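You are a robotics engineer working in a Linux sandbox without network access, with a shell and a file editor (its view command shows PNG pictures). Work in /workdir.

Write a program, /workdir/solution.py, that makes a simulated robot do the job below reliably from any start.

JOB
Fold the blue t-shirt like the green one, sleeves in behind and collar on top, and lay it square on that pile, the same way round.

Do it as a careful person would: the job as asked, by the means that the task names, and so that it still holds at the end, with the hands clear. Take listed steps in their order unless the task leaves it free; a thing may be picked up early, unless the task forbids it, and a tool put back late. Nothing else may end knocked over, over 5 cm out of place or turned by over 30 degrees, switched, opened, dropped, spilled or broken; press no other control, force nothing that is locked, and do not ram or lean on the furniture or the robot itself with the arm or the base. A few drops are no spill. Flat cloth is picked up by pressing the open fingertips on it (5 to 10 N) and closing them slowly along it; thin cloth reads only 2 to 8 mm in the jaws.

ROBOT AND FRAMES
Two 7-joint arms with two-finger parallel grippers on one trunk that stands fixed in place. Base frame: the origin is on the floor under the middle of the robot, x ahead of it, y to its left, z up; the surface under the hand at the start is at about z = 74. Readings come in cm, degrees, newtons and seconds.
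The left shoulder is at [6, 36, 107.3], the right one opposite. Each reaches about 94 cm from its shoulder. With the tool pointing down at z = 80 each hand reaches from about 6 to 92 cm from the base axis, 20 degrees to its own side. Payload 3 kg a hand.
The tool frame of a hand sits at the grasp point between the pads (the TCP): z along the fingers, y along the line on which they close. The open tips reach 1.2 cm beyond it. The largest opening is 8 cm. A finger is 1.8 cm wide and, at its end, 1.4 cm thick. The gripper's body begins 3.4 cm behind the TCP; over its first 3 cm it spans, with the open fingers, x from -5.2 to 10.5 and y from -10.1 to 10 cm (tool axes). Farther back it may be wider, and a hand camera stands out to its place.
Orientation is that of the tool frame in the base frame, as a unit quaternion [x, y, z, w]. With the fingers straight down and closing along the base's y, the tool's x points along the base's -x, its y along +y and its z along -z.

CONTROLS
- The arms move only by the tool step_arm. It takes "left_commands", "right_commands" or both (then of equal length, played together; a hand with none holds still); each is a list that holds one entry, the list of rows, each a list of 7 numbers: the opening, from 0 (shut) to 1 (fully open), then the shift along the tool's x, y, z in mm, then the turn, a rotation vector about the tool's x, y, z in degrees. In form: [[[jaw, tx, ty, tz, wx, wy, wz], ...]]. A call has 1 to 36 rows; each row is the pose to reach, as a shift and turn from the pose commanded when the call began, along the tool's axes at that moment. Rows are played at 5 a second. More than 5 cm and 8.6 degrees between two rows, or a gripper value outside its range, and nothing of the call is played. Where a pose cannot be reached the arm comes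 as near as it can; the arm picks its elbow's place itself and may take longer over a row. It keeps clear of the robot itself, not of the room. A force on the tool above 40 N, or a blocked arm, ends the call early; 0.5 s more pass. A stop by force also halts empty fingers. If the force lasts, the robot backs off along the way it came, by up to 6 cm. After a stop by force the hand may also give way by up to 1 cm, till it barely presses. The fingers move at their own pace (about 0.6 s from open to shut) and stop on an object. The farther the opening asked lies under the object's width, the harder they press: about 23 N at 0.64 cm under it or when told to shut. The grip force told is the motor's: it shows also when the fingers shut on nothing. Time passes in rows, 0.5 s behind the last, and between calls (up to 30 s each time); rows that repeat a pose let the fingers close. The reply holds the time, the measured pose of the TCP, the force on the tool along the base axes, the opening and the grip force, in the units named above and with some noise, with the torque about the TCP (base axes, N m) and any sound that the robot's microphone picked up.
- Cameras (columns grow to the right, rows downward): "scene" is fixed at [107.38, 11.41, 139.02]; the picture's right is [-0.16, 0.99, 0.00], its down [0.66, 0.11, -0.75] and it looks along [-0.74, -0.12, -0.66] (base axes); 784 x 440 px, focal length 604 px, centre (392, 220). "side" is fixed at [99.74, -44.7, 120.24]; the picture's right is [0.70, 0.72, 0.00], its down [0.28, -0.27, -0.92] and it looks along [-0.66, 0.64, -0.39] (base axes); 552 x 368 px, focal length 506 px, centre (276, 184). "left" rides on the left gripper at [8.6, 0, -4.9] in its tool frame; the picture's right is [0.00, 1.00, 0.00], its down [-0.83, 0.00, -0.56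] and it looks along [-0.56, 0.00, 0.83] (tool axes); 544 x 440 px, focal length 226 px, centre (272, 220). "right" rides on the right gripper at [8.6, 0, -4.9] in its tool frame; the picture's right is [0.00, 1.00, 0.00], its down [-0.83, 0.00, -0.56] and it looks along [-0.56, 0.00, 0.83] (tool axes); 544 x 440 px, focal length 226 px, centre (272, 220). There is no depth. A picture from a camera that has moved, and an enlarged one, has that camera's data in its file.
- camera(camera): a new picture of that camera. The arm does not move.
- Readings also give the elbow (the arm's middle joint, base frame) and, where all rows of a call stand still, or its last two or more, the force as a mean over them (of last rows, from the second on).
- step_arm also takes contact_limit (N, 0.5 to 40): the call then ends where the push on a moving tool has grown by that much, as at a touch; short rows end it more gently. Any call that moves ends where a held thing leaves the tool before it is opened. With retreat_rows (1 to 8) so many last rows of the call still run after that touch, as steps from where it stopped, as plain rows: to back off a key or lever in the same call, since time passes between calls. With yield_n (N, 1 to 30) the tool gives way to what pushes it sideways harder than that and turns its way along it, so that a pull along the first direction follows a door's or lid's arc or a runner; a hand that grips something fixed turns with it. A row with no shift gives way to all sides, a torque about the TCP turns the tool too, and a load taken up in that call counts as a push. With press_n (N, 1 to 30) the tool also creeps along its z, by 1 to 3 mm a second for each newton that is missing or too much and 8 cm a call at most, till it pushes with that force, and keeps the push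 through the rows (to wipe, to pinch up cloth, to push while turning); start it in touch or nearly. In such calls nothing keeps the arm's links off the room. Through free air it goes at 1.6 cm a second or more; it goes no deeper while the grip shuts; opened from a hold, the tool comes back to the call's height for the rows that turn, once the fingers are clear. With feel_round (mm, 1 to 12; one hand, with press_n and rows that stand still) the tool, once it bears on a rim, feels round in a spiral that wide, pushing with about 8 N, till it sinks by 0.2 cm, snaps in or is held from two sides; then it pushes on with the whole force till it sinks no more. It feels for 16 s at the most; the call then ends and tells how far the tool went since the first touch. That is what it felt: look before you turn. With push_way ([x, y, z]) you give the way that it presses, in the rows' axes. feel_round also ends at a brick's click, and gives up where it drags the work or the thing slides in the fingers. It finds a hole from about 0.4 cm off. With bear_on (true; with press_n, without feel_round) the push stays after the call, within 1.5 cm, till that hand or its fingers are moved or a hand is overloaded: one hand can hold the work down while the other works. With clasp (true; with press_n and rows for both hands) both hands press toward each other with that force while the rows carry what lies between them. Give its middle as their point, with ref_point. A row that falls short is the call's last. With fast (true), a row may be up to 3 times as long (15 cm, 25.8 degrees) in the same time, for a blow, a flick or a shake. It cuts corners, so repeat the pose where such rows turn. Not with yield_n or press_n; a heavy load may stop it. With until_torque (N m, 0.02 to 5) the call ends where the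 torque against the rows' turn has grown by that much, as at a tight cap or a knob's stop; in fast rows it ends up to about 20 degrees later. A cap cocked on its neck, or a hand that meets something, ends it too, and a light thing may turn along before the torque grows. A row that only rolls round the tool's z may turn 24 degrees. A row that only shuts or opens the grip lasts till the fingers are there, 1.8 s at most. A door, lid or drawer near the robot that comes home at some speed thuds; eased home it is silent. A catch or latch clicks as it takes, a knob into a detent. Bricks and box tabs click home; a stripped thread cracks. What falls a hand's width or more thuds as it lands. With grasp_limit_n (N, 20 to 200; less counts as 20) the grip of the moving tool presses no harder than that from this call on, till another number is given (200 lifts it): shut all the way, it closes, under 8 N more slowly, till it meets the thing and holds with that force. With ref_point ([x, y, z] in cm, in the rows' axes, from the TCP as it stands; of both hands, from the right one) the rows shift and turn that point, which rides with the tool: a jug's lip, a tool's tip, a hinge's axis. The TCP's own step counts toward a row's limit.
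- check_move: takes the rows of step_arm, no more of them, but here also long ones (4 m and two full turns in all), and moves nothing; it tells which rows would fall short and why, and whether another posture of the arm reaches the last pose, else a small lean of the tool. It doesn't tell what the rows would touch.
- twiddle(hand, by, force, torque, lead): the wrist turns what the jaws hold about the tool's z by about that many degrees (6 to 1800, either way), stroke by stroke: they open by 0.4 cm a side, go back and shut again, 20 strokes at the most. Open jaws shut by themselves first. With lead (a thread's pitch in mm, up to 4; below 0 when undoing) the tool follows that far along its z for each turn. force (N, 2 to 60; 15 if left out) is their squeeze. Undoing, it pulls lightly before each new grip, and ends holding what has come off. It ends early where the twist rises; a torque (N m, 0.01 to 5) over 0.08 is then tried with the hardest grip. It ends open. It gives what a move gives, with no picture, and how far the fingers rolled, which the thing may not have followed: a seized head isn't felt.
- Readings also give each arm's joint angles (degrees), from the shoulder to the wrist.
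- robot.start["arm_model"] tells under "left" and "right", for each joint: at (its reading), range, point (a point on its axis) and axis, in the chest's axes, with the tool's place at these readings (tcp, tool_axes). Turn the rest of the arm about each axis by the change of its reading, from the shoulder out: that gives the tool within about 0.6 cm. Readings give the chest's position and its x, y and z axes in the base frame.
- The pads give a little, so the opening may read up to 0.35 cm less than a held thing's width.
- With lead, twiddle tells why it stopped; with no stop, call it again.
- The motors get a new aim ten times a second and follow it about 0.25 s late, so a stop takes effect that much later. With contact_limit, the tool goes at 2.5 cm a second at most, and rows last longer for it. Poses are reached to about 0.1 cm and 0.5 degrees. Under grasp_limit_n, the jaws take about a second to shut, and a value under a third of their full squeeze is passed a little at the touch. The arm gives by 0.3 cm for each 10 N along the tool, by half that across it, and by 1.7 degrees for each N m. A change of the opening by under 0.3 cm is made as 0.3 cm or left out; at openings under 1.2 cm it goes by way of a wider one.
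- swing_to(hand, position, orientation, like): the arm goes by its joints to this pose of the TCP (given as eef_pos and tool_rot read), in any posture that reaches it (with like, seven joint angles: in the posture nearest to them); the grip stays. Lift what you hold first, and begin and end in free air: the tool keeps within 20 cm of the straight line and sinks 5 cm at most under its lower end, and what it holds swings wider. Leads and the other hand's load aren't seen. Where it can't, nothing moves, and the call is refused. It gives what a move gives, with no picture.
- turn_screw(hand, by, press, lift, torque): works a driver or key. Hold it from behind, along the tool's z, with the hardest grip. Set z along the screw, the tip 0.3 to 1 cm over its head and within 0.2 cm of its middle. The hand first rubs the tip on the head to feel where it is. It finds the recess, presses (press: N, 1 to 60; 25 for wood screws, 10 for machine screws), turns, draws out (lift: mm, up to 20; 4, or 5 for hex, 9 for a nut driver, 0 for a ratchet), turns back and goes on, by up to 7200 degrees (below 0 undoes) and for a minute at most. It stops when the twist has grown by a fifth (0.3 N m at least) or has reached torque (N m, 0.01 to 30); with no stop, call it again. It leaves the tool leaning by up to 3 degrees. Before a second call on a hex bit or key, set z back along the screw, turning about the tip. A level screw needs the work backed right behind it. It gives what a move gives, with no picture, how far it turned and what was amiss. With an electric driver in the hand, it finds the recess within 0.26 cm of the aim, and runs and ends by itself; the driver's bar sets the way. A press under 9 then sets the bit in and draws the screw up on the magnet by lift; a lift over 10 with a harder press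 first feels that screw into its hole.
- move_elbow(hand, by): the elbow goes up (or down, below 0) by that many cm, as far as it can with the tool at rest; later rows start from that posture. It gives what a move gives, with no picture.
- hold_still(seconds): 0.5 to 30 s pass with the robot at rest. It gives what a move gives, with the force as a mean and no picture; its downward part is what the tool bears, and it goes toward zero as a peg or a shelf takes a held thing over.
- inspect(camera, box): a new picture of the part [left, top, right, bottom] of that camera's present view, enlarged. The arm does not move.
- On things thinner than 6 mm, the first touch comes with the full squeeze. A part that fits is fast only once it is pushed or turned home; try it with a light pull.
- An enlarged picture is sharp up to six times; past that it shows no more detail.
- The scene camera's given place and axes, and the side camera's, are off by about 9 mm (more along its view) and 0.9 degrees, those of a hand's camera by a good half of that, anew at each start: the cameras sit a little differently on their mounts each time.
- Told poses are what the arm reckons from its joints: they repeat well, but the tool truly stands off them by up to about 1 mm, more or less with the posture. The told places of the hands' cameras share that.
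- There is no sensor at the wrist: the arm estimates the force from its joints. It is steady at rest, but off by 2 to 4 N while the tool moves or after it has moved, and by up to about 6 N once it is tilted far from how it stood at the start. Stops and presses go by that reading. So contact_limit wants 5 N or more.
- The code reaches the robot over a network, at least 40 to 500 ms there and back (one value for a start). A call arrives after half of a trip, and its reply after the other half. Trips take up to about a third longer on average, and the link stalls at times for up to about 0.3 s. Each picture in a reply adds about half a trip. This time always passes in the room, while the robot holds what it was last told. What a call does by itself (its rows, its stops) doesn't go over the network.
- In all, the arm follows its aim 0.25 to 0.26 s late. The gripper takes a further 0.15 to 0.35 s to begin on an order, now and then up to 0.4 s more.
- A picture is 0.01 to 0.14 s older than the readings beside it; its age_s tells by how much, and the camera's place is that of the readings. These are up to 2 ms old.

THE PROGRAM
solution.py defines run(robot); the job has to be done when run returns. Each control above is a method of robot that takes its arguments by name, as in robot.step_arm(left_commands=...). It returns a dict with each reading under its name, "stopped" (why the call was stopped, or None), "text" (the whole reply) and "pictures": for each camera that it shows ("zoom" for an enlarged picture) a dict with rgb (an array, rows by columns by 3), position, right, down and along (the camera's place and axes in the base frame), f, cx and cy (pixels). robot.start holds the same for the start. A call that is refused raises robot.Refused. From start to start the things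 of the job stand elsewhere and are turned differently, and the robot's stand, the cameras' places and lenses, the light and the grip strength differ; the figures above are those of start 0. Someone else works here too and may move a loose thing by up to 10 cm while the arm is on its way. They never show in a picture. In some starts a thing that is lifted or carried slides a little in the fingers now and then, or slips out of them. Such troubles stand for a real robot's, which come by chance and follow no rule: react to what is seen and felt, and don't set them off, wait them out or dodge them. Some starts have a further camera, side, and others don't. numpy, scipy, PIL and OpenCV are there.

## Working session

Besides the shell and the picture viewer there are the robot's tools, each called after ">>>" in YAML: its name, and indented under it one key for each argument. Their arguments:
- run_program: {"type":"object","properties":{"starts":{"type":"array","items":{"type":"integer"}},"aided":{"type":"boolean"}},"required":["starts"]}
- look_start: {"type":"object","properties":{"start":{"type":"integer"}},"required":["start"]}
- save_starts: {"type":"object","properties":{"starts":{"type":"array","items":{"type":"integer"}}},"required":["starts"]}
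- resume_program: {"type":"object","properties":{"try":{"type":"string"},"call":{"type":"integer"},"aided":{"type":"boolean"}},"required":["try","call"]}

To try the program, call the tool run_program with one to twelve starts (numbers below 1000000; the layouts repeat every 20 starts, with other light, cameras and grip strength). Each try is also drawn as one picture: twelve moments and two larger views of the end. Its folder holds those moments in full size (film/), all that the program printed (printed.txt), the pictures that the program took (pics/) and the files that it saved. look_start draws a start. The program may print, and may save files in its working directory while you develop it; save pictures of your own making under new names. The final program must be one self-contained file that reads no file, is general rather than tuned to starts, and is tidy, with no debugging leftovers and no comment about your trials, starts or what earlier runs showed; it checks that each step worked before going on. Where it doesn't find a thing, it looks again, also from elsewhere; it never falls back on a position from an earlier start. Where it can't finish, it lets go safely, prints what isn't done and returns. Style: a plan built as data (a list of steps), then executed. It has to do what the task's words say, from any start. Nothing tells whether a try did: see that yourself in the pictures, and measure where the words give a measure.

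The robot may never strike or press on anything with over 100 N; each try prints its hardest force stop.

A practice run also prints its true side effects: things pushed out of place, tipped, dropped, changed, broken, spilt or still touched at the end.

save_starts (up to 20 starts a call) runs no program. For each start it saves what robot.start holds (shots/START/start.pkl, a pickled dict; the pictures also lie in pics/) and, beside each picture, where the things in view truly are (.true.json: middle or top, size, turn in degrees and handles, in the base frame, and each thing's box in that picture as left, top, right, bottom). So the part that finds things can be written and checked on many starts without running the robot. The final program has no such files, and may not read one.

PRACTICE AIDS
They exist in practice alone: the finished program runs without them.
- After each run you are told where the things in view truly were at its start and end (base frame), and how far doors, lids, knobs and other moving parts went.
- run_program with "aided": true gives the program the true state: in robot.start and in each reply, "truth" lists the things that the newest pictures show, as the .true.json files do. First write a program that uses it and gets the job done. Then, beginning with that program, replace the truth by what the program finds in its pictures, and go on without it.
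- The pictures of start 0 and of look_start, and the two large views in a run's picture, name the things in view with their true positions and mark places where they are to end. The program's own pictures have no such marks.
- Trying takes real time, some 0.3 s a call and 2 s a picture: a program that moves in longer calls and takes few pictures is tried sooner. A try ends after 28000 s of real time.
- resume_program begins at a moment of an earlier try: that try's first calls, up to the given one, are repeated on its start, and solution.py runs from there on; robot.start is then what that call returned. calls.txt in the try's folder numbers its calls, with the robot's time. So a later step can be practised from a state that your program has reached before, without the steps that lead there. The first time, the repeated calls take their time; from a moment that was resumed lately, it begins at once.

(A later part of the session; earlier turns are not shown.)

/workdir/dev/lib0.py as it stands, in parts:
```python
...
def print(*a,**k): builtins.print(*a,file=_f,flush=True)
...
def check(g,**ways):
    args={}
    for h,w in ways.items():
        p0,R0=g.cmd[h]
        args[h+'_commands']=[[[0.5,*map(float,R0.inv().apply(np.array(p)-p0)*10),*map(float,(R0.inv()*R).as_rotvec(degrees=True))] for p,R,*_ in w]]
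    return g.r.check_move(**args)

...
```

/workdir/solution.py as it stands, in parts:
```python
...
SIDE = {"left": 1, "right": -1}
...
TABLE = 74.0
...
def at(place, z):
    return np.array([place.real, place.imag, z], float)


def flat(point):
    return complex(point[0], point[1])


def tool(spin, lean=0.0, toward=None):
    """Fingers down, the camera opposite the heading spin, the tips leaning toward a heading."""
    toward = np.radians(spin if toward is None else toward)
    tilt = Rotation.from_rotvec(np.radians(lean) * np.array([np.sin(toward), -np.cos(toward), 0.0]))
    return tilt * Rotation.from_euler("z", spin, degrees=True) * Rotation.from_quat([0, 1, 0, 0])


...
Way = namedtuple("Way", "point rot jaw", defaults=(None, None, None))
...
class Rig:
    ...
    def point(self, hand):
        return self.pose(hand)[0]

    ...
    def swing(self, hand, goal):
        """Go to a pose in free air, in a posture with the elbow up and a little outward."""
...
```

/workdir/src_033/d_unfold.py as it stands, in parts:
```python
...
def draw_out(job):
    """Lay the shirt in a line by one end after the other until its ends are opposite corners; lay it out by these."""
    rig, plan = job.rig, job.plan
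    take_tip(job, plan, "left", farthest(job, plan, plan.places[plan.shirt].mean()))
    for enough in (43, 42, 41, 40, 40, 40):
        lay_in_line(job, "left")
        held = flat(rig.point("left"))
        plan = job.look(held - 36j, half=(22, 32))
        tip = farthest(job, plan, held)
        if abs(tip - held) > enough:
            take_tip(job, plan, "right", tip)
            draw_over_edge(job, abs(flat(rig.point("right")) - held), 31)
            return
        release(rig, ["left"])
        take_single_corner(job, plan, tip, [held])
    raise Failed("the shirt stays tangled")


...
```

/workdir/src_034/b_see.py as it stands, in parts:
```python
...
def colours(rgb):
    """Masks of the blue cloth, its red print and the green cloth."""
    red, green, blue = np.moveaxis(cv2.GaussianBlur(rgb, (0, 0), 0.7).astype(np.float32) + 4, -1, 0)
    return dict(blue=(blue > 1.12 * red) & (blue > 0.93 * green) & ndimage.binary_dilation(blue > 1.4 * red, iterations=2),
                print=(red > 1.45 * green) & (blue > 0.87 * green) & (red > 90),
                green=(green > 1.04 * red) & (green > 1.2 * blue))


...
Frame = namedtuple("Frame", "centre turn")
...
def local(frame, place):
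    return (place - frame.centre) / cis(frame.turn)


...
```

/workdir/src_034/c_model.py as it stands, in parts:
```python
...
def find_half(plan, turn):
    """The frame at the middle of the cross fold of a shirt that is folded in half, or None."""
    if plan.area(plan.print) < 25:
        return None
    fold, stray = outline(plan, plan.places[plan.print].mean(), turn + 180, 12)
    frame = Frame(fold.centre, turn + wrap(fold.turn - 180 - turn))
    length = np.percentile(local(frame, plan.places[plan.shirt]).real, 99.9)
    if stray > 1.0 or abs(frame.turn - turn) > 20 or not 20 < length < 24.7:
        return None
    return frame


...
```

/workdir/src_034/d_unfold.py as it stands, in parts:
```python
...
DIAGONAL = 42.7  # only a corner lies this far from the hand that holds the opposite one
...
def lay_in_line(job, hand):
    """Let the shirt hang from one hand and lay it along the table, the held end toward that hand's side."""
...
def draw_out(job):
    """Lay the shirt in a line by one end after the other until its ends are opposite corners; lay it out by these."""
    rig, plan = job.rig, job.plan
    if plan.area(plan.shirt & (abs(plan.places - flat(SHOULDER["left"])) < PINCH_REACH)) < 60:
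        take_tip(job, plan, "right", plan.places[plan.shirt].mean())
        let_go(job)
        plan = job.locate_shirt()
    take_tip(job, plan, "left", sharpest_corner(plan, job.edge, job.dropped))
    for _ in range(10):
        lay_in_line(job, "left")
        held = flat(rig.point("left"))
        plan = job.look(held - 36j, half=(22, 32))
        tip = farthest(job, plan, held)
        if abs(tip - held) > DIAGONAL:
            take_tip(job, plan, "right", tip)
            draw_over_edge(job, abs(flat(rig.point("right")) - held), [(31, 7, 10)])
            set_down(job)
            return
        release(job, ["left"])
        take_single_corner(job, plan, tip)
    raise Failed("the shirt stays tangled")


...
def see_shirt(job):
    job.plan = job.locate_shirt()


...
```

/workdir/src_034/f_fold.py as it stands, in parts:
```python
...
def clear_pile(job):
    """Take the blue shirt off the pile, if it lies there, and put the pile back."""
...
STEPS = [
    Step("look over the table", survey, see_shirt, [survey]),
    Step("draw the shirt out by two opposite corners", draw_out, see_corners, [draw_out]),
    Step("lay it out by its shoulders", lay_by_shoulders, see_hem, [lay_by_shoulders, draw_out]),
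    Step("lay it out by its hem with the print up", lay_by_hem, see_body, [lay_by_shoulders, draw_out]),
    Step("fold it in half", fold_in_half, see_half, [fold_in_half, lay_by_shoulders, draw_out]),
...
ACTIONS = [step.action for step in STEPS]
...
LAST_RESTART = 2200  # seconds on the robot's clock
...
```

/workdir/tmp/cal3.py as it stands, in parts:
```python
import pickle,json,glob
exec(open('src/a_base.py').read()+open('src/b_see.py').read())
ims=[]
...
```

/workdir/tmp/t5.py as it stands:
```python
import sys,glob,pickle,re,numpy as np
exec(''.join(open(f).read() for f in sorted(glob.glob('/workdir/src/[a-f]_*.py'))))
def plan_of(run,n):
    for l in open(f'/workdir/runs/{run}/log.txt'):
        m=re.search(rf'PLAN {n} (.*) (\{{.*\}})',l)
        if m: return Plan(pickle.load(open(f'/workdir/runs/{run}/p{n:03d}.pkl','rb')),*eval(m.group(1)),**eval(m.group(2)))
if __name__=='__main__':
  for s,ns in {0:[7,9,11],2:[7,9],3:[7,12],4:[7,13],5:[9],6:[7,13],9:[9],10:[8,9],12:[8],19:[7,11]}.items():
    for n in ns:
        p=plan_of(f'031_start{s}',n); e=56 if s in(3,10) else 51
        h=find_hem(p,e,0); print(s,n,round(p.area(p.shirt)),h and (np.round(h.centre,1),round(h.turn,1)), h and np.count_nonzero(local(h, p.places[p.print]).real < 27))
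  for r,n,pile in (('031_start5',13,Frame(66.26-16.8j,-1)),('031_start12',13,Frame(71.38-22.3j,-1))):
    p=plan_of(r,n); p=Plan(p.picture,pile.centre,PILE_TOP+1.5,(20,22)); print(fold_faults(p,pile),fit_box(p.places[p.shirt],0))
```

```bash
cd /workdir; cat src/f_fold.py; cat dev/hook.py
```

```text
# ---------------------------------------------------------------- folding

HALF = 21.7  # from the hem to the cross fold
TUCK = 8.4  # from the shirt's middle to the line at which a side is turned under
TUCK_GRIPS = {"left": -9.1, "right": 7.4}  # where the hands hold that line, from its middle toward the collar


def arc(start, length, bend, share=1.0):
    """Where a pile comes to that is pushed to its left along an arc."""
    turns = start.turn + 90 + bend * share * np.linspace(0.05, 0.95, 10)
    return Frame(start.centre + length * share * cis(turns).mean(), start.turn + bend * share)


def tuck_ways(frame, across, z, lean):
    """Poses of both hands on a line along a folded shirt; the nearer hand leans, to keep the arms apart."""
    near = (1 + SIDE["left"] * cis(frame.turn).real) / 2
    rots = {"left": tool(frame.turn, lean * near), "right": tool(frame.turn + 180, lean * (1 - near))}
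    return {hand: way(hand, world(frame, complex(TUCK_GRIPS[hand], across)), z, rots[hand]) for hand in HANDS}


def working_place(pile):
    """The shortest push, as length and bend, after which both hands reach across the pile."""
    for length in np.arange(0, 40.0):
        bend = np.clip(-10 - pile.turn, -2.2 * length, 2.2 * length)
        frame = arc(pile, length, bend)
        corner = at(world(frame, complex(TUCK_GRIPS["left"], -TUCK)), PILE_TOP + 3)
        if spare_reach("left", corner, tool(frame.turn, 30)) > 0:
            break
    return length, bend


def parking_place(job):
    """Where the shirt, folded in half, waits beside the place that the pile will be brought to."""
    y = arc(job.pile, *working_place(job.pile)).centre.imag + 32
    for depth in (14.5, 13, 11.5):
        park = Frame(complex(job.edge + depth, y), job.collar)
        if job.is_clear(*tuck_ways(park, -TUCK, TABLE + TOUCH, 0)["left"][:2]):
            break
    return park


def fold_in_half(job):
    """Lift the spread shirt by its middle and lay it down collar up, the lower half beneath."""
    rig, body, park = job.rig, job.shirt, parking_place(job)
    fold = Frame(world(park, -PILE.real / 2), park.turn)
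    spots = {hand: Grip(flat(pose.point), pose.rot, 0.22)
             for hand, pose in cross_ways(body, HALF, TABLE + TOUCH).items()}
    approach(job, spots)
    take(job, spots)
    rig.move(together([cross_ways(body, HALF, TABLE + 30)] + [cross_ways(fold, 20, TABLE + 28)] * 3), step=3)
    rig.require_hold(*HANDS)
    rig.move(together([cross_ways(fold, 20, TABLE + 22), cross_ways(fold, 2, TABLE + 3.5),
                       cross_ways(fold, 0, TABLE + 2.7)]), step=2.5)
    release(job, HANDS, jaw=0.4)
    job.shirt = park


def see_half(job):
    plan = job.look(job.shirt.centre + (6 if job.collar else 0), TABLE + 0.7, (22, 30))
    fold = find_half(plan, job.collar)
    if fold is None:
        raise Failed("the shirt is not folded in half neatly")
    job.shirt = Frame(world(fold, PILE.real / 2), fold.turn)


def push_pile(job, length, bend):
    """Slide the pile along an arc with the open fingertips of the right hand against its side."""
    rig, start, side = job.rig, job.pile, np.sign(length)
    lean = 20 if side > 0 else 28
    touch = PILE.imag / 2 + 0.9 * np.cos(np.radians(lean)) + 1.2 * np.sin(np.radians(lean))

    def pose(share, gap, z):
        frame = arc(start, length, bend, share)
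        return Way(at(world(frame, -1j * side * (touch + gap)), z),
                   tool(frame.turn + 90, lean, frame.turn + 90 * side), 1.0)

    low = TABLE + 1.7
    rig.swing("right", pose(0, 3.5, TABLE + 18))
    rig.move({"right": [pose(0, 3.5, TABLE + 10)]})
    rig.move({"right": [pose(0, 3.5, low)]}, step=1.2, contact_limit=10)
    rig.move({"right": [pose(share, 0, low) for share in np.linspace(0, 1, 5)]}, step=1.5)
    rig.move({"right": [pose(1, 3, low + 0.5), pose(1, 4, TABLE + 18)]})
    job.pile = arc(start, length, bend)


def fetch_pile(job):
    """Bring the pile to where both hands reach over it."""
    job.locate_pile(job.pile.centre)
    length, bend = working_place(job.pile)
    if length >= 3:
        job.home = job.home or job.pile
        push_pile(job, length, bend)


def see_both(job):
    see_half(job)
    job.locate_pile(job.pile.centre)
    if working_place(job.pile)[0] >= 3:
        raise Failed("the pile is not within reach of both hands")


def take_tuck_line(job):
    """Pinch the half-folded shirt through all its layers along the line at which its right side turns under."""
    rig, shirt = job.rig, job.shirt
    far = "left" if job.collar else "right"
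    near = OTHER[far]
    above = tuck_ways(shirt, -TUCK, TABLE + 14, 25)
    rig.swing(near, radial(near, complex(44, SIDE[near] * 42), 106))
    rig.swing(far, Way(at(complex(68, flat(above[far].point).imag + SIDE[far] * 12), TABLE + 26), tool(-170 * SIDE[far])))
    rig.swing(near, way(near, flat(above[near].point) - 9 + 12j * SIDE[near], TABLE + 26, above[near].rot))
    rig.move({far: [above[far]]})
    for lean in (25, 31, 37):
        low = tuck_ways(shirt, -TUCK, TABLE + TOUCH, lean)
        if rig.can_follow(together([tuck_ways(shirt, -TUCK, TABLE + 9, lean), low])):
            break
    least = {"left": 0.25, "right": 0.52}  # next to the cross fold, the upper layers carry the lower ones
    take(job, {hand: Grip(flat(pose.point), pose.rot, least[hand]) for hand, pose in low.items()},
         opening=0.66, force=8.8)


def lay_on_pile(job):
    """Lift the shirt by its right side and lay it on the pile to and fro, so that both sides end beneath it."""
    rig, shirt = job.rig, job.shirt
    pile = Frame(world(job.pile, 0.4), job.pile.turn)
    take_tuck_line(job)
    start, end = world(shirt, -1j * TUCK), world(pile, -5j)
    frames = [Frame(start + (end - start) * share, shirt.turn + (pile.turn - shirt.turn) * share)
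              for share in np.linspace(0, 1, 9)]
    for high, low in ((35, 30), (45, 30), (45, 40), (55, 40), (65, 45)):
        carry = [tuck_ways(shirt, -TUCK + 3, TABLE + 22, low)]
        carry += [tuck_ways(frame, 0, PILE_TOP + 35, high) for frame in frames]
        lay = [tuck_ways(pile, across, PILE_TOP + height, high if height > 20 else low)
               for across, height in ((-5, 31), (12, 17), (2, 12), (-5.2, 5.5), (-7.2, 3.8))]
        if rig.can_follow(together(carry + lay)):
            break
    rig.move(together(carry + carry[-1:] * 4), step=3)
    rig.require_hold(*HANDS)
    rig.move(together(lay), step=2)
    release(job, HANDS, jaw=0.4)
    rig.move({"left": [way("left", world(pile, -22 + 20j), TABLE + 26, tool(pile.turn, 25))]})


def see_neat(job):
    faults = fold_faults(job.look(job.pile.centre + 3, PILE_TOP + 1.5, (20, 22)), job.pile)
    if faults:
        raise Failed("the shirt does not lie neatly on the pile: " + ", ".join(faults))


def return_pile(job):
    """Slide the pile back to where it stood."""
    def miss(push):
        end = arc(job.pile, *push)
        return abs(end.centre - job.home.centre) ** 2 + (wrap(end.turn - job.home.turn) / 6) ** 2

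    if job.home is not None:
        length, bend = optimize.minimize(miss, [0, 0], method="Powell").x
        if abs(length) > 1.5:
            push_pile(job, length, np.clip(bend, -3 * abs(length), 3 * abs(length)))


def see_home(job):
    """Check that the pile is back, by the shirt that now tops it."""
    plan = job.look(job.pile.centre, PILE_TOP + 1.5, (24, 26))
    if plan.area(plan.shirt) < 250:
        raise Failed("the folded shirt is not to be seen")
    job.pile = fit_box(plan.places[plan.shirt], job.pile.turn).frame
    if job.home and (abs(job.pile.centre - job.home.centre) > 3.8 or abs(job.pile.turn - job.home.turn) > 20):
        raise Failed("the pile is not back in its place")


# ---------------------------------------------------------------- setbacks

def let_go(job):
    """Lay down on the table whatever the hands hold, and take them clear."""
    rig = job.rig
    nearer_first = sorted(HANDS, key=lambda hand: rig.point(hand)[0])
    keeper = next((hand for hand in nearer_first[::-1] if rig.holds(hand)), None)
    for hand in nearer_first:
        if hand != keeper:
            point, rot = rig.aim[hand]
            aside = way(hand, flat(point) - 6 + 8j * SIDE[hand], max(point[2] + 4, TABLE + 20), rot)
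            with suppress(Failed):
                rig.move({hand: [Way(jaw=0.6), Way(point + 4 * UP), aside]})
            job.rest(hand)
    if keeper is not None:
        with suppress(Failed):
            lay_in_line(job, keeper)
        release(job, [keeper])
        job.rest(keeper)


def clear_pile(job):
    """Take the blue shirt off the pile, if it lies there, and put the pile back."""
    top = outline_points(job.pile, PILE - 5 - 5j)
    for _ in range(2):
        plan = job.look(job.pile.centre, PILE_TOP + 1, (24, 26))
        depth = plan.sample(plan.depth_in(plan.shirt), top)
        if depth.max() < 0.5:
            break
        place = top[np.argmax(np.minimum(depth, 3) + 0.05 * top.real)]
        spots = {"right": Grip(place, radial("right", place, PILE_TOP + TOUCH).rot)}
        approach(job, spots)
        take(job, spots, PILE_TOP, hover=2.0)
        let_go(job)
    job.locate_pile(job.pile.centre)
    return_pile(job)
    job.home = None


# ---------------------------------------------------------------- the plan

# Each step is checked in a picture. After a failure the work goes on with the first of the
# step's retreats that can still begin; each is used once before the shirt is drawn out anew.
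Step = namedtuple("Step", "name action check retreats")

STEPS = [
    Step("look over the table", survey, see_shirt, [survey]),
    Step("draw the shirt out by two opposite corners", draw_out, see_corners, [draw_out]),
    Step("lay it out by its shoulders", lay_by_shoulders, see_hem, [lay_by_shoulders, draw_out]),
    Step("lay it out by its hem with the print up", lay_by_hem, see_body, [lay_by_shoulders, draw_out]),
    Step("fold it in half", fold_in_half, see_half, [fold_in_half, lay_by_shoulders, draw_out]),
    Step("bring the pile within reach of both hands", fetch_pile, see_both, [fetch_pile, draw_out]),
    Step("lay the shirt on the pile with the sleeves behind", lay_on_pile, see_neat, [lay_on_pile, draw_out]),
    Step("put the pile back", return_pile, see_home, [return_pile]),
]
ACTIONS = [step.action for step in STEPS]
SETBACKS = 16
LAST_RESTART = 2200  # seconds on the robot's clock


def retreat(job, failed, used):
    """The index of the step to go on with after a failure, or None."""
    for action in failed.retreats:
        index = ACTIONS.index(action)
        if action is draw_out and job.rig.state["clock"] < LAST_RESTART:
            used.clear()
            clear_pile(job)
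            see_shirt(job)
            return index
        if action is not draw_out and action not in used:
            with suppress(Failed):
                if action not in (survey, return_pile):
                    STEPS[index - 1].check(job)
                used.add(action)
                return index
    return None


def run(robot):
    job, index, used, setbacks = Job(robot), 0, set(), 0
    while index is not None and index < len(STEPS):
        step = STEPS[index]
        try:
            step.action(job)
            step.check(job)
            index += 1
        except Failed as failure:
            setbacks, index = setbacks + 1, None
            with suppress(Failed):
                let_go(job)
                if setbacks <= SETBACKS:
                    index = retreat(job, step, used)
            if index is None:
                print(f"Not done: {step.name} ({failure}).")
                with suppress(Failed):
                    return_pile(job)
    with suppress(Failed):
        job.rest("right")

# ---- development hooks
import builtins, pickle, time, traceback, sys
_f=open('log.txt','w'); _t0=time.time(); _n=[0]; _calls=[0]
def log(*a): builtins.print(f'[{time.time()-_t0:5.0f}]',*a,file=_f,flush=True)
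np.set_printoptions(precision=1,suppress=True,legacy='1.25')
def _r(v):
    if isinstance(v,tuple): return '('+' '.join(_r(x) for x in v)+')'
    if isinstance(v,(complex,float)): return str(np.round(v,1 if abs(v)>3 else 2))
    return str(v)
def _who():
    f=sys._getframe(2); names=[]
    while f is not None and len(names)<3:
        n=f.f_code.co_name
        if n not in ('play','move','call','_call','_picture','_tip','picture','<lambda>','_w'): names.append(n)
        f=f.f_back
    return '<'.join(names)
_ocall=Rig.call
LIMIT=6000
def _call(self,name,**a):
    if time.time()-_t0>LIMIT: raise RuntimeError("wall limit")
    _ocall(self,name,**a)
    L=self.state
    log(f"{L['clock']:.0f}s",name[:5],_who(),*[f"{h[0]}:{np.round(L[h+'_eef_pos'],1).tolist()}F{np.round(L[h+'_force']).astype(int).tolist()}w{L[h+'_gripper_width']:.2f}q{np.round(L[h+'_joint angles']).astype(int).tolist()}".replace(' ','') for h in HANDS if h+'_commands' in a or a.get('hand')==h], L['stopped'] or '', *[l[:160] for l in L['text'].split('\n') if ':' not in l[:45] and 'joints allow' not in l])
Rig.call=_call
def _finit(self,*a):
    Exception.__init__(self,*a); log('FAILED',_who(),*a)
Failed.__init__=_finit
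_ocorr=Rig.corrected
def _picture(self,hand,picture):
    p=_ocorr(self,hand,picture); _n[0]+=1; name=f'p{_n[0]:03d}'
    pickle.dump(p,open(name+'.pkl','wb')); log('PIC',name,_who())
    return p
Rig.corrected=_picture
_oplan=Plan.__init__
def _plan(self,*a,**k):
    _oplan(self,*a,**k); cv2.imwrite(f'plan{_n[0]:03d}.png',self.rgb[:,:,::-1]); log('PLAN',_n[0],a[1:],k)
Plan.__init__=_plan
def _px(plan,p): q=(plan.corner-p)/plan.CELL; return (int(q.imag),int(q.real))
def _mark(plan,tag,res):
    im=np.ascontiguousarray(plan.rgb[:,:,::-1])
    if tag=='fit_lay':
        lay=res[0]
        pts=np.concatenate([np.linspace(a,b,30) for a,b in zip(CUT,np.roll(CUT,-1))])
        for m,p in zip(pts,lay.place(pts)):
            cv2.circle(im,_px(plan,p),0,(0,0,255) if local(lay.crease,world(lay.frame,m)).real>0 else (0,255,255),-1)
    elif isinstance(res,Frame):
        for a,b in ((-16j,16j),(0,22),(22-16j,22+16j)): cv2.line(im,_px(plan,world(res,a)),_px(plan,world(res,b)),(0,255,255),1)
    cv2.putText(im,tag+' '+(f'{res[1]:.2f}' if tag=='fit_lay' else _r(res)),(3,32),0,0.4,(0,0,0))
    cv2.imwrite(f'see{_n[0]:03d}.png',im)
def _wrap(name,mark=False):
    f=globals()[name]
    def _w(*a,**k):
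        r=f(*a,**k); log('SEE',name,_r(r))
        if mark: _mark(a[0],name,r)
        return r
    globals()[name]=_w
for _name in ('fit_lay','find_hem','find_body','find_half','fold_faults'): _wrap(_name,True)
for _name in ('find_pile','parking_place','retreat','shows_print','find_edge','sharpest_corner'): _wrap(_name)
_ofar=farthest
def farthest(job,plan,origin):
    r=_ofar(job,plan,origin); log('LINE',round(abs(r-origin),1)); return r
_ogrips=grips
def grips(job,plan,hand,*a,**k):
    r=_ogrips(job,plan,hand,*a,**k); c,g=r[0]
    d=flat(g.rot.apply([0,1,0]))
    for name in (f'plan{_n[0]:03d}.png',f'see{_n[0]:03d}.png'):
        import os
        if os.path.exists(name):
            im=cv2.imread(name); cv2.line(im,_px(plan,g.place-2.8*d),_px(plan,g.place+2.8*d),(0,0,255),2); cv2.imwrite(name,im)
    log('GRIP',hand,round(c,1),np.round(g.place,1),round(heading(d)-90)); return r
_ofollow=Rig.can_follow
def _follow(self,ways):
    r=_ofollow(self,ways); log('FOLLOW',r); return r
Rig.can_follow=_follow
def _step(s):
    def _w(job): log('STEP',s.name); s.action(job)
    return s._replace(action=_w)
STEPS[:]=[_step(s) for s in STEPS]
_orun=run
def run(robot):
    try: _orun(robot)
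    except Exception: log(traceback.format_exc())
    log('END')
```

```bash
cd /workdir; python tmp/meas.py 034; grep -h LINE runs/034*/*/log.txt 2>/dev/null | awk '{print $NF}' | tr '\n' ' '; ls runs | tail -15; cat tmp/meas.py; cat tmp/mock.py
```

```text
034_start40 34 turn -2.5 box 21.1 x 17.8 ext [21.6 18. ] edges out [-0.1 -1.2  0.1 -1. ] stick 0.8 front -0.5
034_start43 15 turn -3.0 box 21.1 x 18.2 ext [21.6 18.4] edges out [-0.4 -0.9  0.2 -0.7] stick 1.0 front -1.1
034_start45 15 turn 0.0 box 21.1 x 18.1 ext [21.6 18.4] edges out [-0.1 -1.2 -0.  -0.4] stick 0.5 front -0.9
034_start47 13 turn 1.5 box 20.7 x 17.8 ext [21.1 18. ] edges out [-0.5 -1.3  0.5 -1.3] stick 0.7 front 0.4
034_start48 19 turn 1.0 box 21.0 x 18.2 ext [22.1 18.3] edges out [-0.4 -0.4  0.2 -0.8] stick 0.8 front -0.4
034_start50 20 turn -2.5 box 19.9 x 17.6 ext [20.2 17.9] edges out [-0.7 -2.1 -0.1 -0.9] stick 0.6 front -0.7
034_start53 23 turn 1.5 box 21.3 x 17.8 ext [21.8 18. ] edges out [-0.4 -0.8  0.3 -1.2] stick 0.8 front 0.0
034_start54 13 turn 1.0 box 21.0 x 18.3 ext [21.7 18.3] edges out [ 0.5 -1.7  0.2 -0.8] stick 0.6 front -0.6
034_start55 22 turn 0.0 box 20.4 x 18.2 ext [20.9 18.3] edges out [-1.2 -0.8 -0.5 -0.1] stick 0.5 front -0.0
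034_start56 14 turn -0.5 box 20.9 x 18.3 ext [21.2 18.6] edges out [-0.3 -1.4  0.8 -1.1] stick 0.4 front 0.4
034_start57 15 turn -3.5 box 21.4 x 17.5 ext [22.1 17.8] edges out [-0.7 -0.1  0.1 -1.2] stick 0.9 front -0.9
034_start58 38 turn -1.0 box 21.3 x 17.5 ext [22.1 17.7] edges out [-0.2 -0.7 -0.2 -1.1] stick 0.7 front -0.3
033_start36
033_start39
034_start40
034_start43
034_start45
034_start47
034_start48
034_start50
034_start53
034_start54
034_start55
034_start56
034_start57
034_start58
035_start11
exec(open('/workdir/tmp/t5.py').read().split("if __name__")[0])
import os
for run in sorted(glob.glob(f'/workdir/runs/{sys.argv[1]}_start*')):
    pile=None
    for l in open(run+'/log.txt'):
        m=re.search(r'PLAN (\d+)',l)
        if m: n=int(m.group(1))
        if 'SEE find_pile' in l and 'None' not in l:
            a,b=l.split('find_pile')[1].strip()[1:-1].rsplit(' ',1); pile=Frame(complex(a),float(b))
        if 'SEE fold_faults' in l:
            p=plan_of(os.path.basename(run),n)
            for z in (PILE_TOP+1.5,):
                p=Plan(p.picture,pile.centre+3,z,(20,22)); pl=p.places[p.shirt]; box=fit_box(pl,pile.turn)
                op,ob=local(pile,pl),local(box.frame,pl)
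                e=np.r_[np.percentile(op.real,[0.3,99.7]),np.percentile(op.imag,[0.3,99.7])]
                out=np.maximum(abs(ob.real)-box.length/2,abs(ob.imag)-box.width/2)
                print(os.path.basename(run),n,'turn %.1f'%(box.frame.turn-pile.turn),'box %.1f x %.1f'%(box.length,box.width),'ext',np.diff(e)[::2].round(1),'edges out',(abs(e)-np.repeat([PILE.real,PILE.imag],2)/2).round(1),'stick %.1f'%np.percentile(out,99.9),'front %.1f'%local(box.frame,p.places[p.print]).imag.mean())
import sys,glob,pickle,re,numpy as np,os
from scipy.spatial.transform import Rotation as R
src=sys.argv[1] if len(sys.argv)>1 else '/workdir/solution.py'
os.makedirs('/tmp/mockrun',exist_ok=True); os.chdir('/tmp/mockrun')
def make(seq,runname,short=False):
    G={'__name__':'sol'}; exec(open(src).read(),G)
    pic=lambda n: pickle.load(open(f'/workdir/runs/{runname}/p{n:03d}.pkl','rb'))
    class Robot:
        class Refused(Exception): pass
        def __init__(s):
            s.s=dict(clock=0,stopped=None,text='')
            for h,y in (('left',24),('right',-20)):
                s.s.update({h+'_eef_pos':[58,y,106],h+'_tool_rot':[0,1,0,0],h+'_gripper_width':8.0,h+'_force':[0,0,0],h+'_joint angles':[0]*7})
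            s.start=dict(s.s,pictures={'left':pic(1),'right':pic(2)})
        def step_arm(s,**a):
            for h in ('left','right'):
                if h+'_commands' in a:
                    rows=np.array(a[h+'_commands'][0]); assert 1<=len(rows)<=36 and (rows[:,0]>=0).all() and (rows[:,0]<=1).all(),rows
                    d=np.diff(np.r_[np.zeros((1,7)),rows],axis=0); assert np.linalg.norm(d[:,1:4],axis=1).max()<=50
                    r=R.from_quat(s.s[h+'_tool_rot']); row=rows[-1]
                    s.s[h+'_eef_pos']=(np.array(s.s[h+'_eef_pos'])+r.apply(row[1:4]/10)).tolist()
                    s.s[h+'_tool_rot']=(r*R.from_rotvec(row[4:],degrees=True)).as_quat().tolist()
                    s.s[h+'_gripper_width']=8*row[0] if row[0]>0 else (s.s[h+'_gripper_width'] if s.s[h+'_gripper_width']<1 else np.random.choice([0.0,0.4,0.54,0.54,0.54,0.7]))
            s.s['clock']+=2; return dict(s.s)
        def swing_to(s,hand,position,orientation,like):
            s.s[hand+'_eef_pos']=position; s.s[hand+'_tool_rot']=orientation; return dict(s.s)
        def check_move(s,**a): return dict(text='ok')
        def _p(s):
            f=sys._getframe(); names=[]
            while f: names.append(f.f_code.co_name); f=f.f_back
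            for k in seq:
                if k in names:
                    v=seq[k]; n=v.pop(0) if len(v)>1 else v[0]; return pic(n)
            raise KeyError(names)
        def camera(s,camera): return dict(pictures={camera:s._p()})
        def inspect(s,camera,box): return dict(pictures={'zoom':s._p()})
    G['mount_error']=lambda v:(np.zeros(3),0.0)
    G['run'](Robot())
    if os.path.exists('log.txt'): print(''.join(l for l in open('log.txt') if re.search('STEP|FAILED|SEE (retreat|shows|fold)|Trace|Error|File|END',l)))
np.random.seed(int(sys.argv[2]) if len(sys.argv)>2 else 0)
make(dict(locate_pile=[19,21],clear_pile=[11],survey=[1,2],shows_print=[8],see_corners=[6,15],see_hem=[7,16],see_body=[8,17],see_both=[20],see_half=[18],see_neat=[22],see_home=[23],take_single_corner=[13],draw_out=[4,5],see_shirt=[3]),'033_start39')
make(dict(locate_pile=[52,54],clear_pile=[13],survey=[1,2],shows_print=[50],see_corners=[48],see_hem=[49],see_body=[50],see_both=[53],see_half=[51],see_neat=[53],see_home=[53],take_single_corner=[45],draw_out=[4,7],see_shirt=[3]),'033_start32')
```

```bash
cd /workdir; python - <<'E'
import re
def sub(f,a,b):
    s=open(f).read(); assert s.count(a)==1,(f,a,s.count(a)); open(f,'w').write(s.replace(a,b))
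sub('src/b_see.py','''    return dict(blue=(blue > 1.12 * red) & (blue > 0.93 * green) & ndimage.binary_dilation(blue > 1.4 * red, iterations=2),
''','''    near_blue = ndimage.binary_dilation(blue > 1.4 * red, iterations=2)
    return dict(blue=near_blue & (blue > 1.12 * red) & (blue > 0.93 * green),
''')
sub('src/f_fold.py','''    rig.swing(far, Way(at(complex(68, flat(above[far].point).imag + SIDE[far] * 12), TABLE + 26), tool(-170 * SIDE[far])))
''','''    rig.swing(far, Way(np.array([68, above[far].point[1] + SIDE[far] * 12, TABLE + 26]), tool(-170 * SIDE[far])))
''')
sub('src/f_fold.py','HALF = 21.7','HALF = 21.2')
sub('src/f_fold.py','{"left": -9.1, "right": 7.4}','{"left": -9.35, "right": 6.95}')
sub('src/c_model.py','20 < length < 24.7','20.5 < length < 25.2')
sub('src/d_unfold.py','''    for _ in range(10):
        lay_in_line(job, "left")''','''    for enough in [DIAGONAL] * 4 + [DIAGONAL - 1] * 2 + [DIAGONAL - 2] * 4:
        lay_in_line(job, "left")''')
sub('src/d_unfold.py','if abs(tip - held) > DIAGONAL:','if abs(tip - held) > enough:')
sub('src/f_fold.py','''    for action in failed.retreats:
        index = ACTIONS.index(action)
        if action is draw_out and job.rig.state["clock"] < LAST_RESTART:
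            used.clear()
            clear_pile(job)
            see_shirt(job)
            return index
        if action is not draw_out and action not in used:
            with suppress(Failed):
                if action not in (survey, return_pile):
                    STEPS[index - 1].check(job)
                used.add(action)
                return index
    return None
''','''    for action in failed.retreats:
        index = ACTIONS.index(action)
        if action is draw_out:
            if job.rig.state["clock"] > LAST_RESTART:
                return None
            used.clear()
            clear_pile(job)
            see_shirt(job)
            return index
        if action not in used:
            with suppress(Failed):
                if action not in (survey, return_pile):
                    STEPS[index - 1].check(job)
                used.add(action)
                return index
    return None
''')
E
cat src/[a-f]_*.py > solution.py; awk 'length>120' solution.py; python tmp/mock.py /workdir/solution.py; grep -h "SEE find_half" runs/034*/log.txt | head -30; cat > tmp/half.py <<'E'
exec(open('/workdir/tmp/t5.py').read().split("if __name__")[0])
import os
for run in sorted(glob.glob(f'/workdir/runs/{sys.argv[1]}_start*')):
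    for l in open(run+'/log.txt'):
        m=re.search(r'PLAN (\d+)',l)
        if m: n=int(m.group(1))
        if 'SEE find_half' in l and 'None' not in l:
            a,b=l.split('find_half')[1].strip()[1:-1].rsplit(' ',1); fr=Frame(complex(a),float(b))
            p=plan_of(os.path.basename(run),n)
            print(os.path.basename(run),n,np.percentile(local(fr,p.places[p.shirt]).real,99.9).round(1))
E
python tmp/half.py 034
```

```text
[    0] STEP look over the table
[    0] STEP draw the shirt out by two opposite corners
[    1] STEP lay it out by its shoulders
[    1] STEP lay it out by its hem with the print up
[    1] SEE shows_print True
[    1] STEP fold it in half
[    1] STEP bring the pile within reach of both hands
[    2] STEP lay the shirt on the pile with the sleeves behind
[    2] SEE fold_faults ['its front does not show']
[    2] FAILED see_neat<run<run the shirt does not lie neatly on the pile: its front does not show
[    2] SEE retreat 6
[    2] STEP lay the shirt on the pile with the sleeves behind
[    2] SEE fold_faults ['its front does not show']
[    2] FAILED see_neat<run<run the shirt does not lie neatly on the pile: its front does not show
[    2] SEE retreat 1
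[    2] STEP draw the shirt out by two opposite corners
[    3] STEP lay it out by its shoulders
[    3] STEP lay it out by its hem with the print up
[    4] SEE shows_print True
[    4] STEP fold it in half
[    4] STEP bring the pile within reach of both hands
[    4] STEP lay the shirt on the pile with the sleeves behind
[    4] SEE fold_faults ['its front does not show']
[    4] FAILED see_neat<run<run the shirt does not lie neatly on the pile: its front does not show
[    4] SEE retreat 6
[    4] STEP lay the shirt on the pile with the sleeves behind
[    4] SEE fold_faults ['its front does not show']
[    4] FAILED see_neat<run<run the shirt does not lie neatly on the pile: its front does not show
[    4] SEE retreat 1
[    4] STEP draw the shirt out by two opposite corners
[    5] STEP lay it out by its shoulders
[    6] STEP lay it out by its hem with the print up
[    6] SEE shows_print True
[    6] STEP fold it in half
[    6] STEP bring the pile within reach of both hands
[    6] STEP lay the shirt on the pile with the sleeves behind
[    6] SEE fold_faults ['its front does not show']
[    6] FAILED see_neat<run<run the shirt does not lie neatly on the pile: its front does not show
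[    6] SEE retreat 6
[    6] STEP lay the shirt on the pile with the sleeves behind
[    6] SEE fold_faults ['its front does not show']
[    6] FAILED see_neat<run<run the shirt does not lie neatly on the pile: its front does not show
[    6] SEE retreat 1
[    6] STEP draw the shirt out by two opposite corners
[    7] STEP lay it out by its shoulders
[    8] STEP lay it out by its hem with the print up
[    8] SEE shows_print True
[    8] STEP fold it in half
[    8] STEP bring the pile within reach of both hands
[    8] STEP lay the shirt on the pile with the sleeves behind
[    8] SEE fold_faults ['its front does not show']
[    8] FAILED see_neat<run<run the shirt does not lie neatly on the pile: its front does not show
[    8] SEE retreat 6
[    8] STEP lay the shirt on the pile with the sleeves behind
[    8] SEE fold_faults ['its front does not show']
[    8] FAILED see_neat<run<run the shirt does not lie neatly on the pile: its front does not show
[    9] SEE retreat 1
[    9] STEP draw the shirt out by two opposite corners
[   10] STEP lay it out by its shoulders
[   10] STEP lay it out by its hem with the print up
[   10] SEE shows_print True
[   10] STEP fold it in half
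[   10] STEP bring the pile within reach of both hands
[   10] STEP lay the shirt on the pile with the sleeves behind
[   11] SEE fold_faults ['its front does not show']
[   11] FAILED see_neat<run<run the shirt does not lie neatly on the pile: its front does not show
[   11] SEE retreat 6
[   11] STEP lay the shirt on the pile with the sleeves behind
[   11] SEE fold_faults ['its front does not show']
[   11] FAILED see_neat<run<run the shirt does not lie neatly on the pile: its front does not show
[   11] SEE retreat 1
[   11] STEP draw the shirt out by two opposite corners
[   12] STEP lay it out by its shoulders
[   12] STEP lay it out by its hem with the print up
[   12] SEE shows_print True
[   12] STEP fold it in half
[   12] STEP bring the pile within reach of both hands
[   12] STEP lay the shirt on the pile with the sleeves behind
[   13] SEE fold_faults ['its front does not show']
[   13] FAILED see_neat<run<run the shirt does not lie neatly on the pile: its front does not show
[   13] SEE retreat 6
[   13] STEP lay the shirt on the pile with the sleeves behind
[   13] SEE fold_faults ['its front does not show']
[   13] FAILED see_neat<run<run the shirt does not lie neatly on the pile: its front does not show
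[   13] SEE retreat 1
[   13] STEP draw the shirt out by two opposite corners
[   14] STEP lay it out by its shoulders
[   14] STEP lay it out by its hem with the print up
[   14] SEE shows_print True
[   14] STEP fold it in half
[   14] STEP bring the pile within reach of both hands
[   14] STEP lay the shirt on the pile with the sleeves behind
[   14] SEE fold_faults ['its front does not show']
[   14] FAILED see_neat<run<run the shirt does not lie neatly on the pile: its front does not show
[   15] SEE retreat 6
[   15] STEP lay the shirt on the pile with the sleeves behind
[   15] SEE fold_faults ['its front does not show']
[   15] FAILED see_neat<run<run the shirt does not lie neatly on the pile: its front does not show
[   15] SEE retreat 1
[   15] STEP draw the shirt out by two opposite corners
[   16] STEP lay it out by its shoulders
[   16] STEP lay it out by its hem with the print up
[   16] SEE shows_print True
[   16] STEP fold it in half
[   16] STEP bring the pile within reach of both hands
[   16] STEP lay the shirt on the pile with the sleeves behind
[   16] SEE fold_faults ['its front does not show']
[   16] FAILED see_neat<run<run the shirt does not lie neatly on the pile: its front does not show
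[   16] SEE retreat 6
[   16] STEP lay the shirt on the pile with the sleeves behind
[   16] SEE fold_faults ['its front does not show']
[   16] FAILED see_neat<run<run the shirt does not lie neatly on the pile: its front does not show
[   17] SEE retreat 1
[   17] STEP draw the shirt out by two opposite corners
[   18] STEP lay it out by its shoulders
[   18] STEP lay it out by its hem with the print up
[   18] SEE shows_print True
[   18] STEP fold it in half
[   18] STEP bring the pile within reach of both hands
[   18] STEP lay the shirt on the pile with the sleeves behind
[   18] SEE fold_faults ['its front does not show']
[   18] FAILED see_neat<run<run the shirt does not lie neatly on the pile: its front does not show
[   18] END

Not done: lay the shirt on the pile with the sleeves behind (the shirt does not lie neatly on the pile: its front does not show).
[    0] STEP look over the table
[    0] STEP draw the shirt out by two opposite corners
[    1] STEP lay it out by its shoulders
[    1] STEP lay it out by its hem with the print up
[    1] SEE shows_print True
[    1] STEP fold it in half
[    1] STEP bring the pile within reach of both hands
[    2] STEP lay the shirt on the pile with the sleeves behind
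[    2] SEE fold_faults ['its front does not show']
[    2] FAILED see_neat<run<run the shirt does not lie neatly on the pile: its front does not show
[    2] SEE retreat 6
[    2] STEP lay the shirt on the pile with the sleeves behind
[    2] SEE fold_faults ['its front does not show']
[    2] FAILED see_neat<run<run the shirt does not lie neatly on the pile: its front does not show
[    2] SEE retreat 1
[    2] STEP draw the shirt out by two opposite corners
[    3] STEP lay it out by its shoulders
[    3] STEP lay it out by its hem with the print up
[    4] SEE shows_print True
[    4] STEP fold it in half
[    4] STEP bring the pile within reach of both hands
[    4] STEP lay the shirt on the pile with the sleeves behind
[    4] SEE fold_faults ['its front does not show']
[    4] FAILED see_neat<run<run the shirt does not lie neatly on the pile: its front does not show
[    4] SEE retreat 6
[    4] STEP lay the shirt on the pile with the sleeves behind
[    4] SEE fold_faults ['its front does not show']
[    4] FAILED see_neat<run<run the shirt does not lie neatly on the pile: its front does not show
[    4] SEE retreat 1
[    4] STEP draw the shirt out by two opposite corners
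[    5] STEP lay it out by its shoulders
[    6] STEP lay it out by its hem with the print up
[    6] SEE shows_print True
[    6] STEP fold it in half
[    6] STEP bring the pile within reach of both hands
[    6] STEP lay the shirt on the pile with the sleeves behind
[    6] SEE fold_faults ['its front does not show']
[    6] FAILED see_neat<run<run the shirt does not lie neatly on the pile: its front does not show
[    6] SEE retreat 6
[    6] STEP lay the shirt on the pile with the sleeves behind
[    6] SEE fold_faults ['its front does not show']
[    6] FAILED see_neat<run<run the shirt does not lie neatly on the pile: its front does not show
[    6] SEE retreat 1
[    6] STEP draw the shirt out by two opposite corners
[    7] STEP lay it out by its shoulders
[    8] STEP lay it out by its hem with the print up
[    8] SEE shows_print True
[    8] STEP fold it in half
[    8] STEP bring the pile within reach of both hands
[    8] STEP lay the shirt on the pile with the sleeves behind
[    8] SEE fold_faults ['its front does not show']
[    8] FAILED see_neat<run<run the shirt does not lie neatly on the pile: its front does not show
[    8] SEE retreat 6
[    8] STEP lay the shirt on the pile with the sleeves behind
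[    8] SEE fold_faults ['its front does not show']
[    8] FAILED see_neat<run<run the shirt does not lie neatly on the pile: its front does not show
[    9] SEE retreat 1
[    9] STEP draw the shirt out by two opposite corners
[   10] STEP lay it out by its shoulders
[   10] STEP lay it out by its hem with the print up
[   10] SEE shows_print True
[   10] STEP fold it in half
[   10] STEP bring the pile within reach of both hands
[   10] STEP lay the shirt on the pile with the sleeves behind
[   11] SEE fold_faults ['its front does not show']
[   11] FAILED see_neat<run<run the shirt does not lie neatly on the pile: its front does not show
[   11] SEE retreat 6
[   11] STEP lay the shirt on the pile with the sleeves behind
[   11] SEE fold_faults ['its front does not show']
[   11] FAILED see_neat<run<run the shirt does not lie neatly on the pile: its front does not show
[   11] SEE retreat 1
[   11] STEP draw the shirt out by two opposite corners
[   12] STEP lay it out by its shoulders
[   12] STEP lay it out by its hem with the print up
[   12] SEE shows_print True
[   12] STEP fold it in half
[   12] STEP bring the pile within reach of both hands
[   12] STEP lay the shirt on the pile with the sleeves behind
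[   13] SEE fold_faults ['its front does not show']
[   13] FAILED see_neat<run<run the shirt does not lie neatly on the pile: its front does not show
[   13] SEE retreat 6
[   13] STEP lay the shirt on the pile with the sleeves behind
[   13] SEE fold_faults ['its front does not show']
[   13] FAILED see_neat<run<run the shirt does not lie neatly on the pile: its front does not show
[   13] SEE retreat 1
[   13] STEP draw the shirt out by two opposite corners
[   14] STEP lay it out by its shoulders
[   14] STEP lay it out by its hem with the print up
[   14] SEE shows_print True
[   14] STEP fold it in half
[   14] STEP bring the pile within reach of both hands
[   14] STEP lay the shirt on the pile with the sleeves behind
[   14] SEE fold_faults ['its front does not show']
[   14] FAILED see_neat<run<run the shirt does not lie neatly on the pile: its front does not show
[   15] SEE retreat 6
[   15] STEP lay the shirt on the pile with the sleeves behind
[   15] SEE fold_faults ['its front does not show']
[   15] FAILED see_neat<run<run the shirt does not lie neatly on the pile: its front does not show
[   15] SEE retreat 1
[   15] STEP draw the shirt out by two opposite corners
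[   16] STEP lay it out by its shoulders
[   16] STEP lay it out by its hem with the print up
[   16] SEE shows_print True
[   16] STEP fold it in half
[   16] STEP bring the pile within reach of both hands
[   16] STEP lay the shirt on the pile with the sleeves behind
[   16] SEE fold_faults ['its front does not show']
[   16] FAILED see_neat<run<run the shirt does not lie neatly on the pile: its front does not show
[   16] SEE retreat 6
[   16] STEP lay the shirt on the pile with the sleeves behind
[   16] SEE fold_faults ['its front does not show']
[   16] FAILED see_neat<run<run the shirt does not lie neatly on the pile: its front does not show
[   17] SEE retreat 1
[   17] STEP draw the shirt out by two opposite corners
[   18] STEP lay it out by its shoulders
[   18] STEP lay it out by its hem with the print up
[   18] SEE shows_print True
[   18] STEP fold it in half
[   18] STEP bring the pile within reach of both hands
[   18] STEP lay the shirt on the pile with the sleeves behind
[   18] SEE fold_faults ['its front does not show']
[   18] FAILED see_neat<run<run the shirt does not lie neatly on the pile: its front does not show
[   18] END

[ 3282] SEE find_half ((52.3+7.4j) 0.0)
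[ 3307] SEE find_half ((52.5+7.4j) 0.0)
[ 1420] SEE find_half ((56.7+9.8j) 0.0)
[ 1447] SEE find_half ((56.9+9.8j) 0.0)
[ 1612] SEE find_half ((78.6+14.9j) -180.0)
[ 1619] SEE find_half ((78.5+14.9j) -180.0)
[ 1386] SEE find_half ((52.7+6.3j) -2.02)
[ 1410] SEE find_half ((52.7+6.3j) -2.15)
[ 2035] SEE find_half ((78.6+9j) -180.0)
[ 2058] SEE find_half ((78.7+9j) -180.0)
[ 2055] SEE find_half ((82.1+9.4j) -178.4)
[ 2083] SEE find_half ((82.1+9.4j) -178.4)
[ 2497] SEE find_half None
[ 2841] SEE find_half ((52.8+8.9j) 0.0)
[ 2869] SEE find_half ((52.7+8.9j) 0.0)
[ 1360] SEE find_half ((52.8+8.3j) 0.0)
[ 1388] SEE find_half ((52.7+8.3j) 0.0)
[ 2177] SEE find_half ((83.5+9.7j) -180.0)
[ 2205] SEE find_half ((83.6+9.7j) -180.0)
[ 1405] SEE find_half ((53.1+7.3j) -2.64)
[ 1431] SEE find_half ((53.2+7.3j) -2.79)
[ 1411] SEE find_half ((52.4+9.6j) 1.12)
[ 1419] SEE find_half ((52.3+9.7j) 1.27)
[ 4027] SEE find_half ((52.2+7.3j) -1.53)
[ 4057] SEE find_half ((52.2+7.3j) -1.73)
034_start40 30 22.2
034_start40 32 22.1
034_start43 11 22.8
034_start43 13 22.7
034_start45 11 21.1
034_start45 13 21.1
034_start47 9 21.6
034_start47 11 21.7
034_start48 15 21.1
034_start48 17 21.3
034_start50 16 20.9
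034_start50 18 21.0
034_start53 19 21.9
034_start53 21 22.1
034_start54 9 21.9
034_start54 11 22.1
034_start55 18 21.4
034_start55 20 21.4
034_start56 10 21.3
034_start56 12 21.2
034_start57 11 22.6
034_start57 13 22.7
034_start58 34 22.7
034_start58 36 22.8
```

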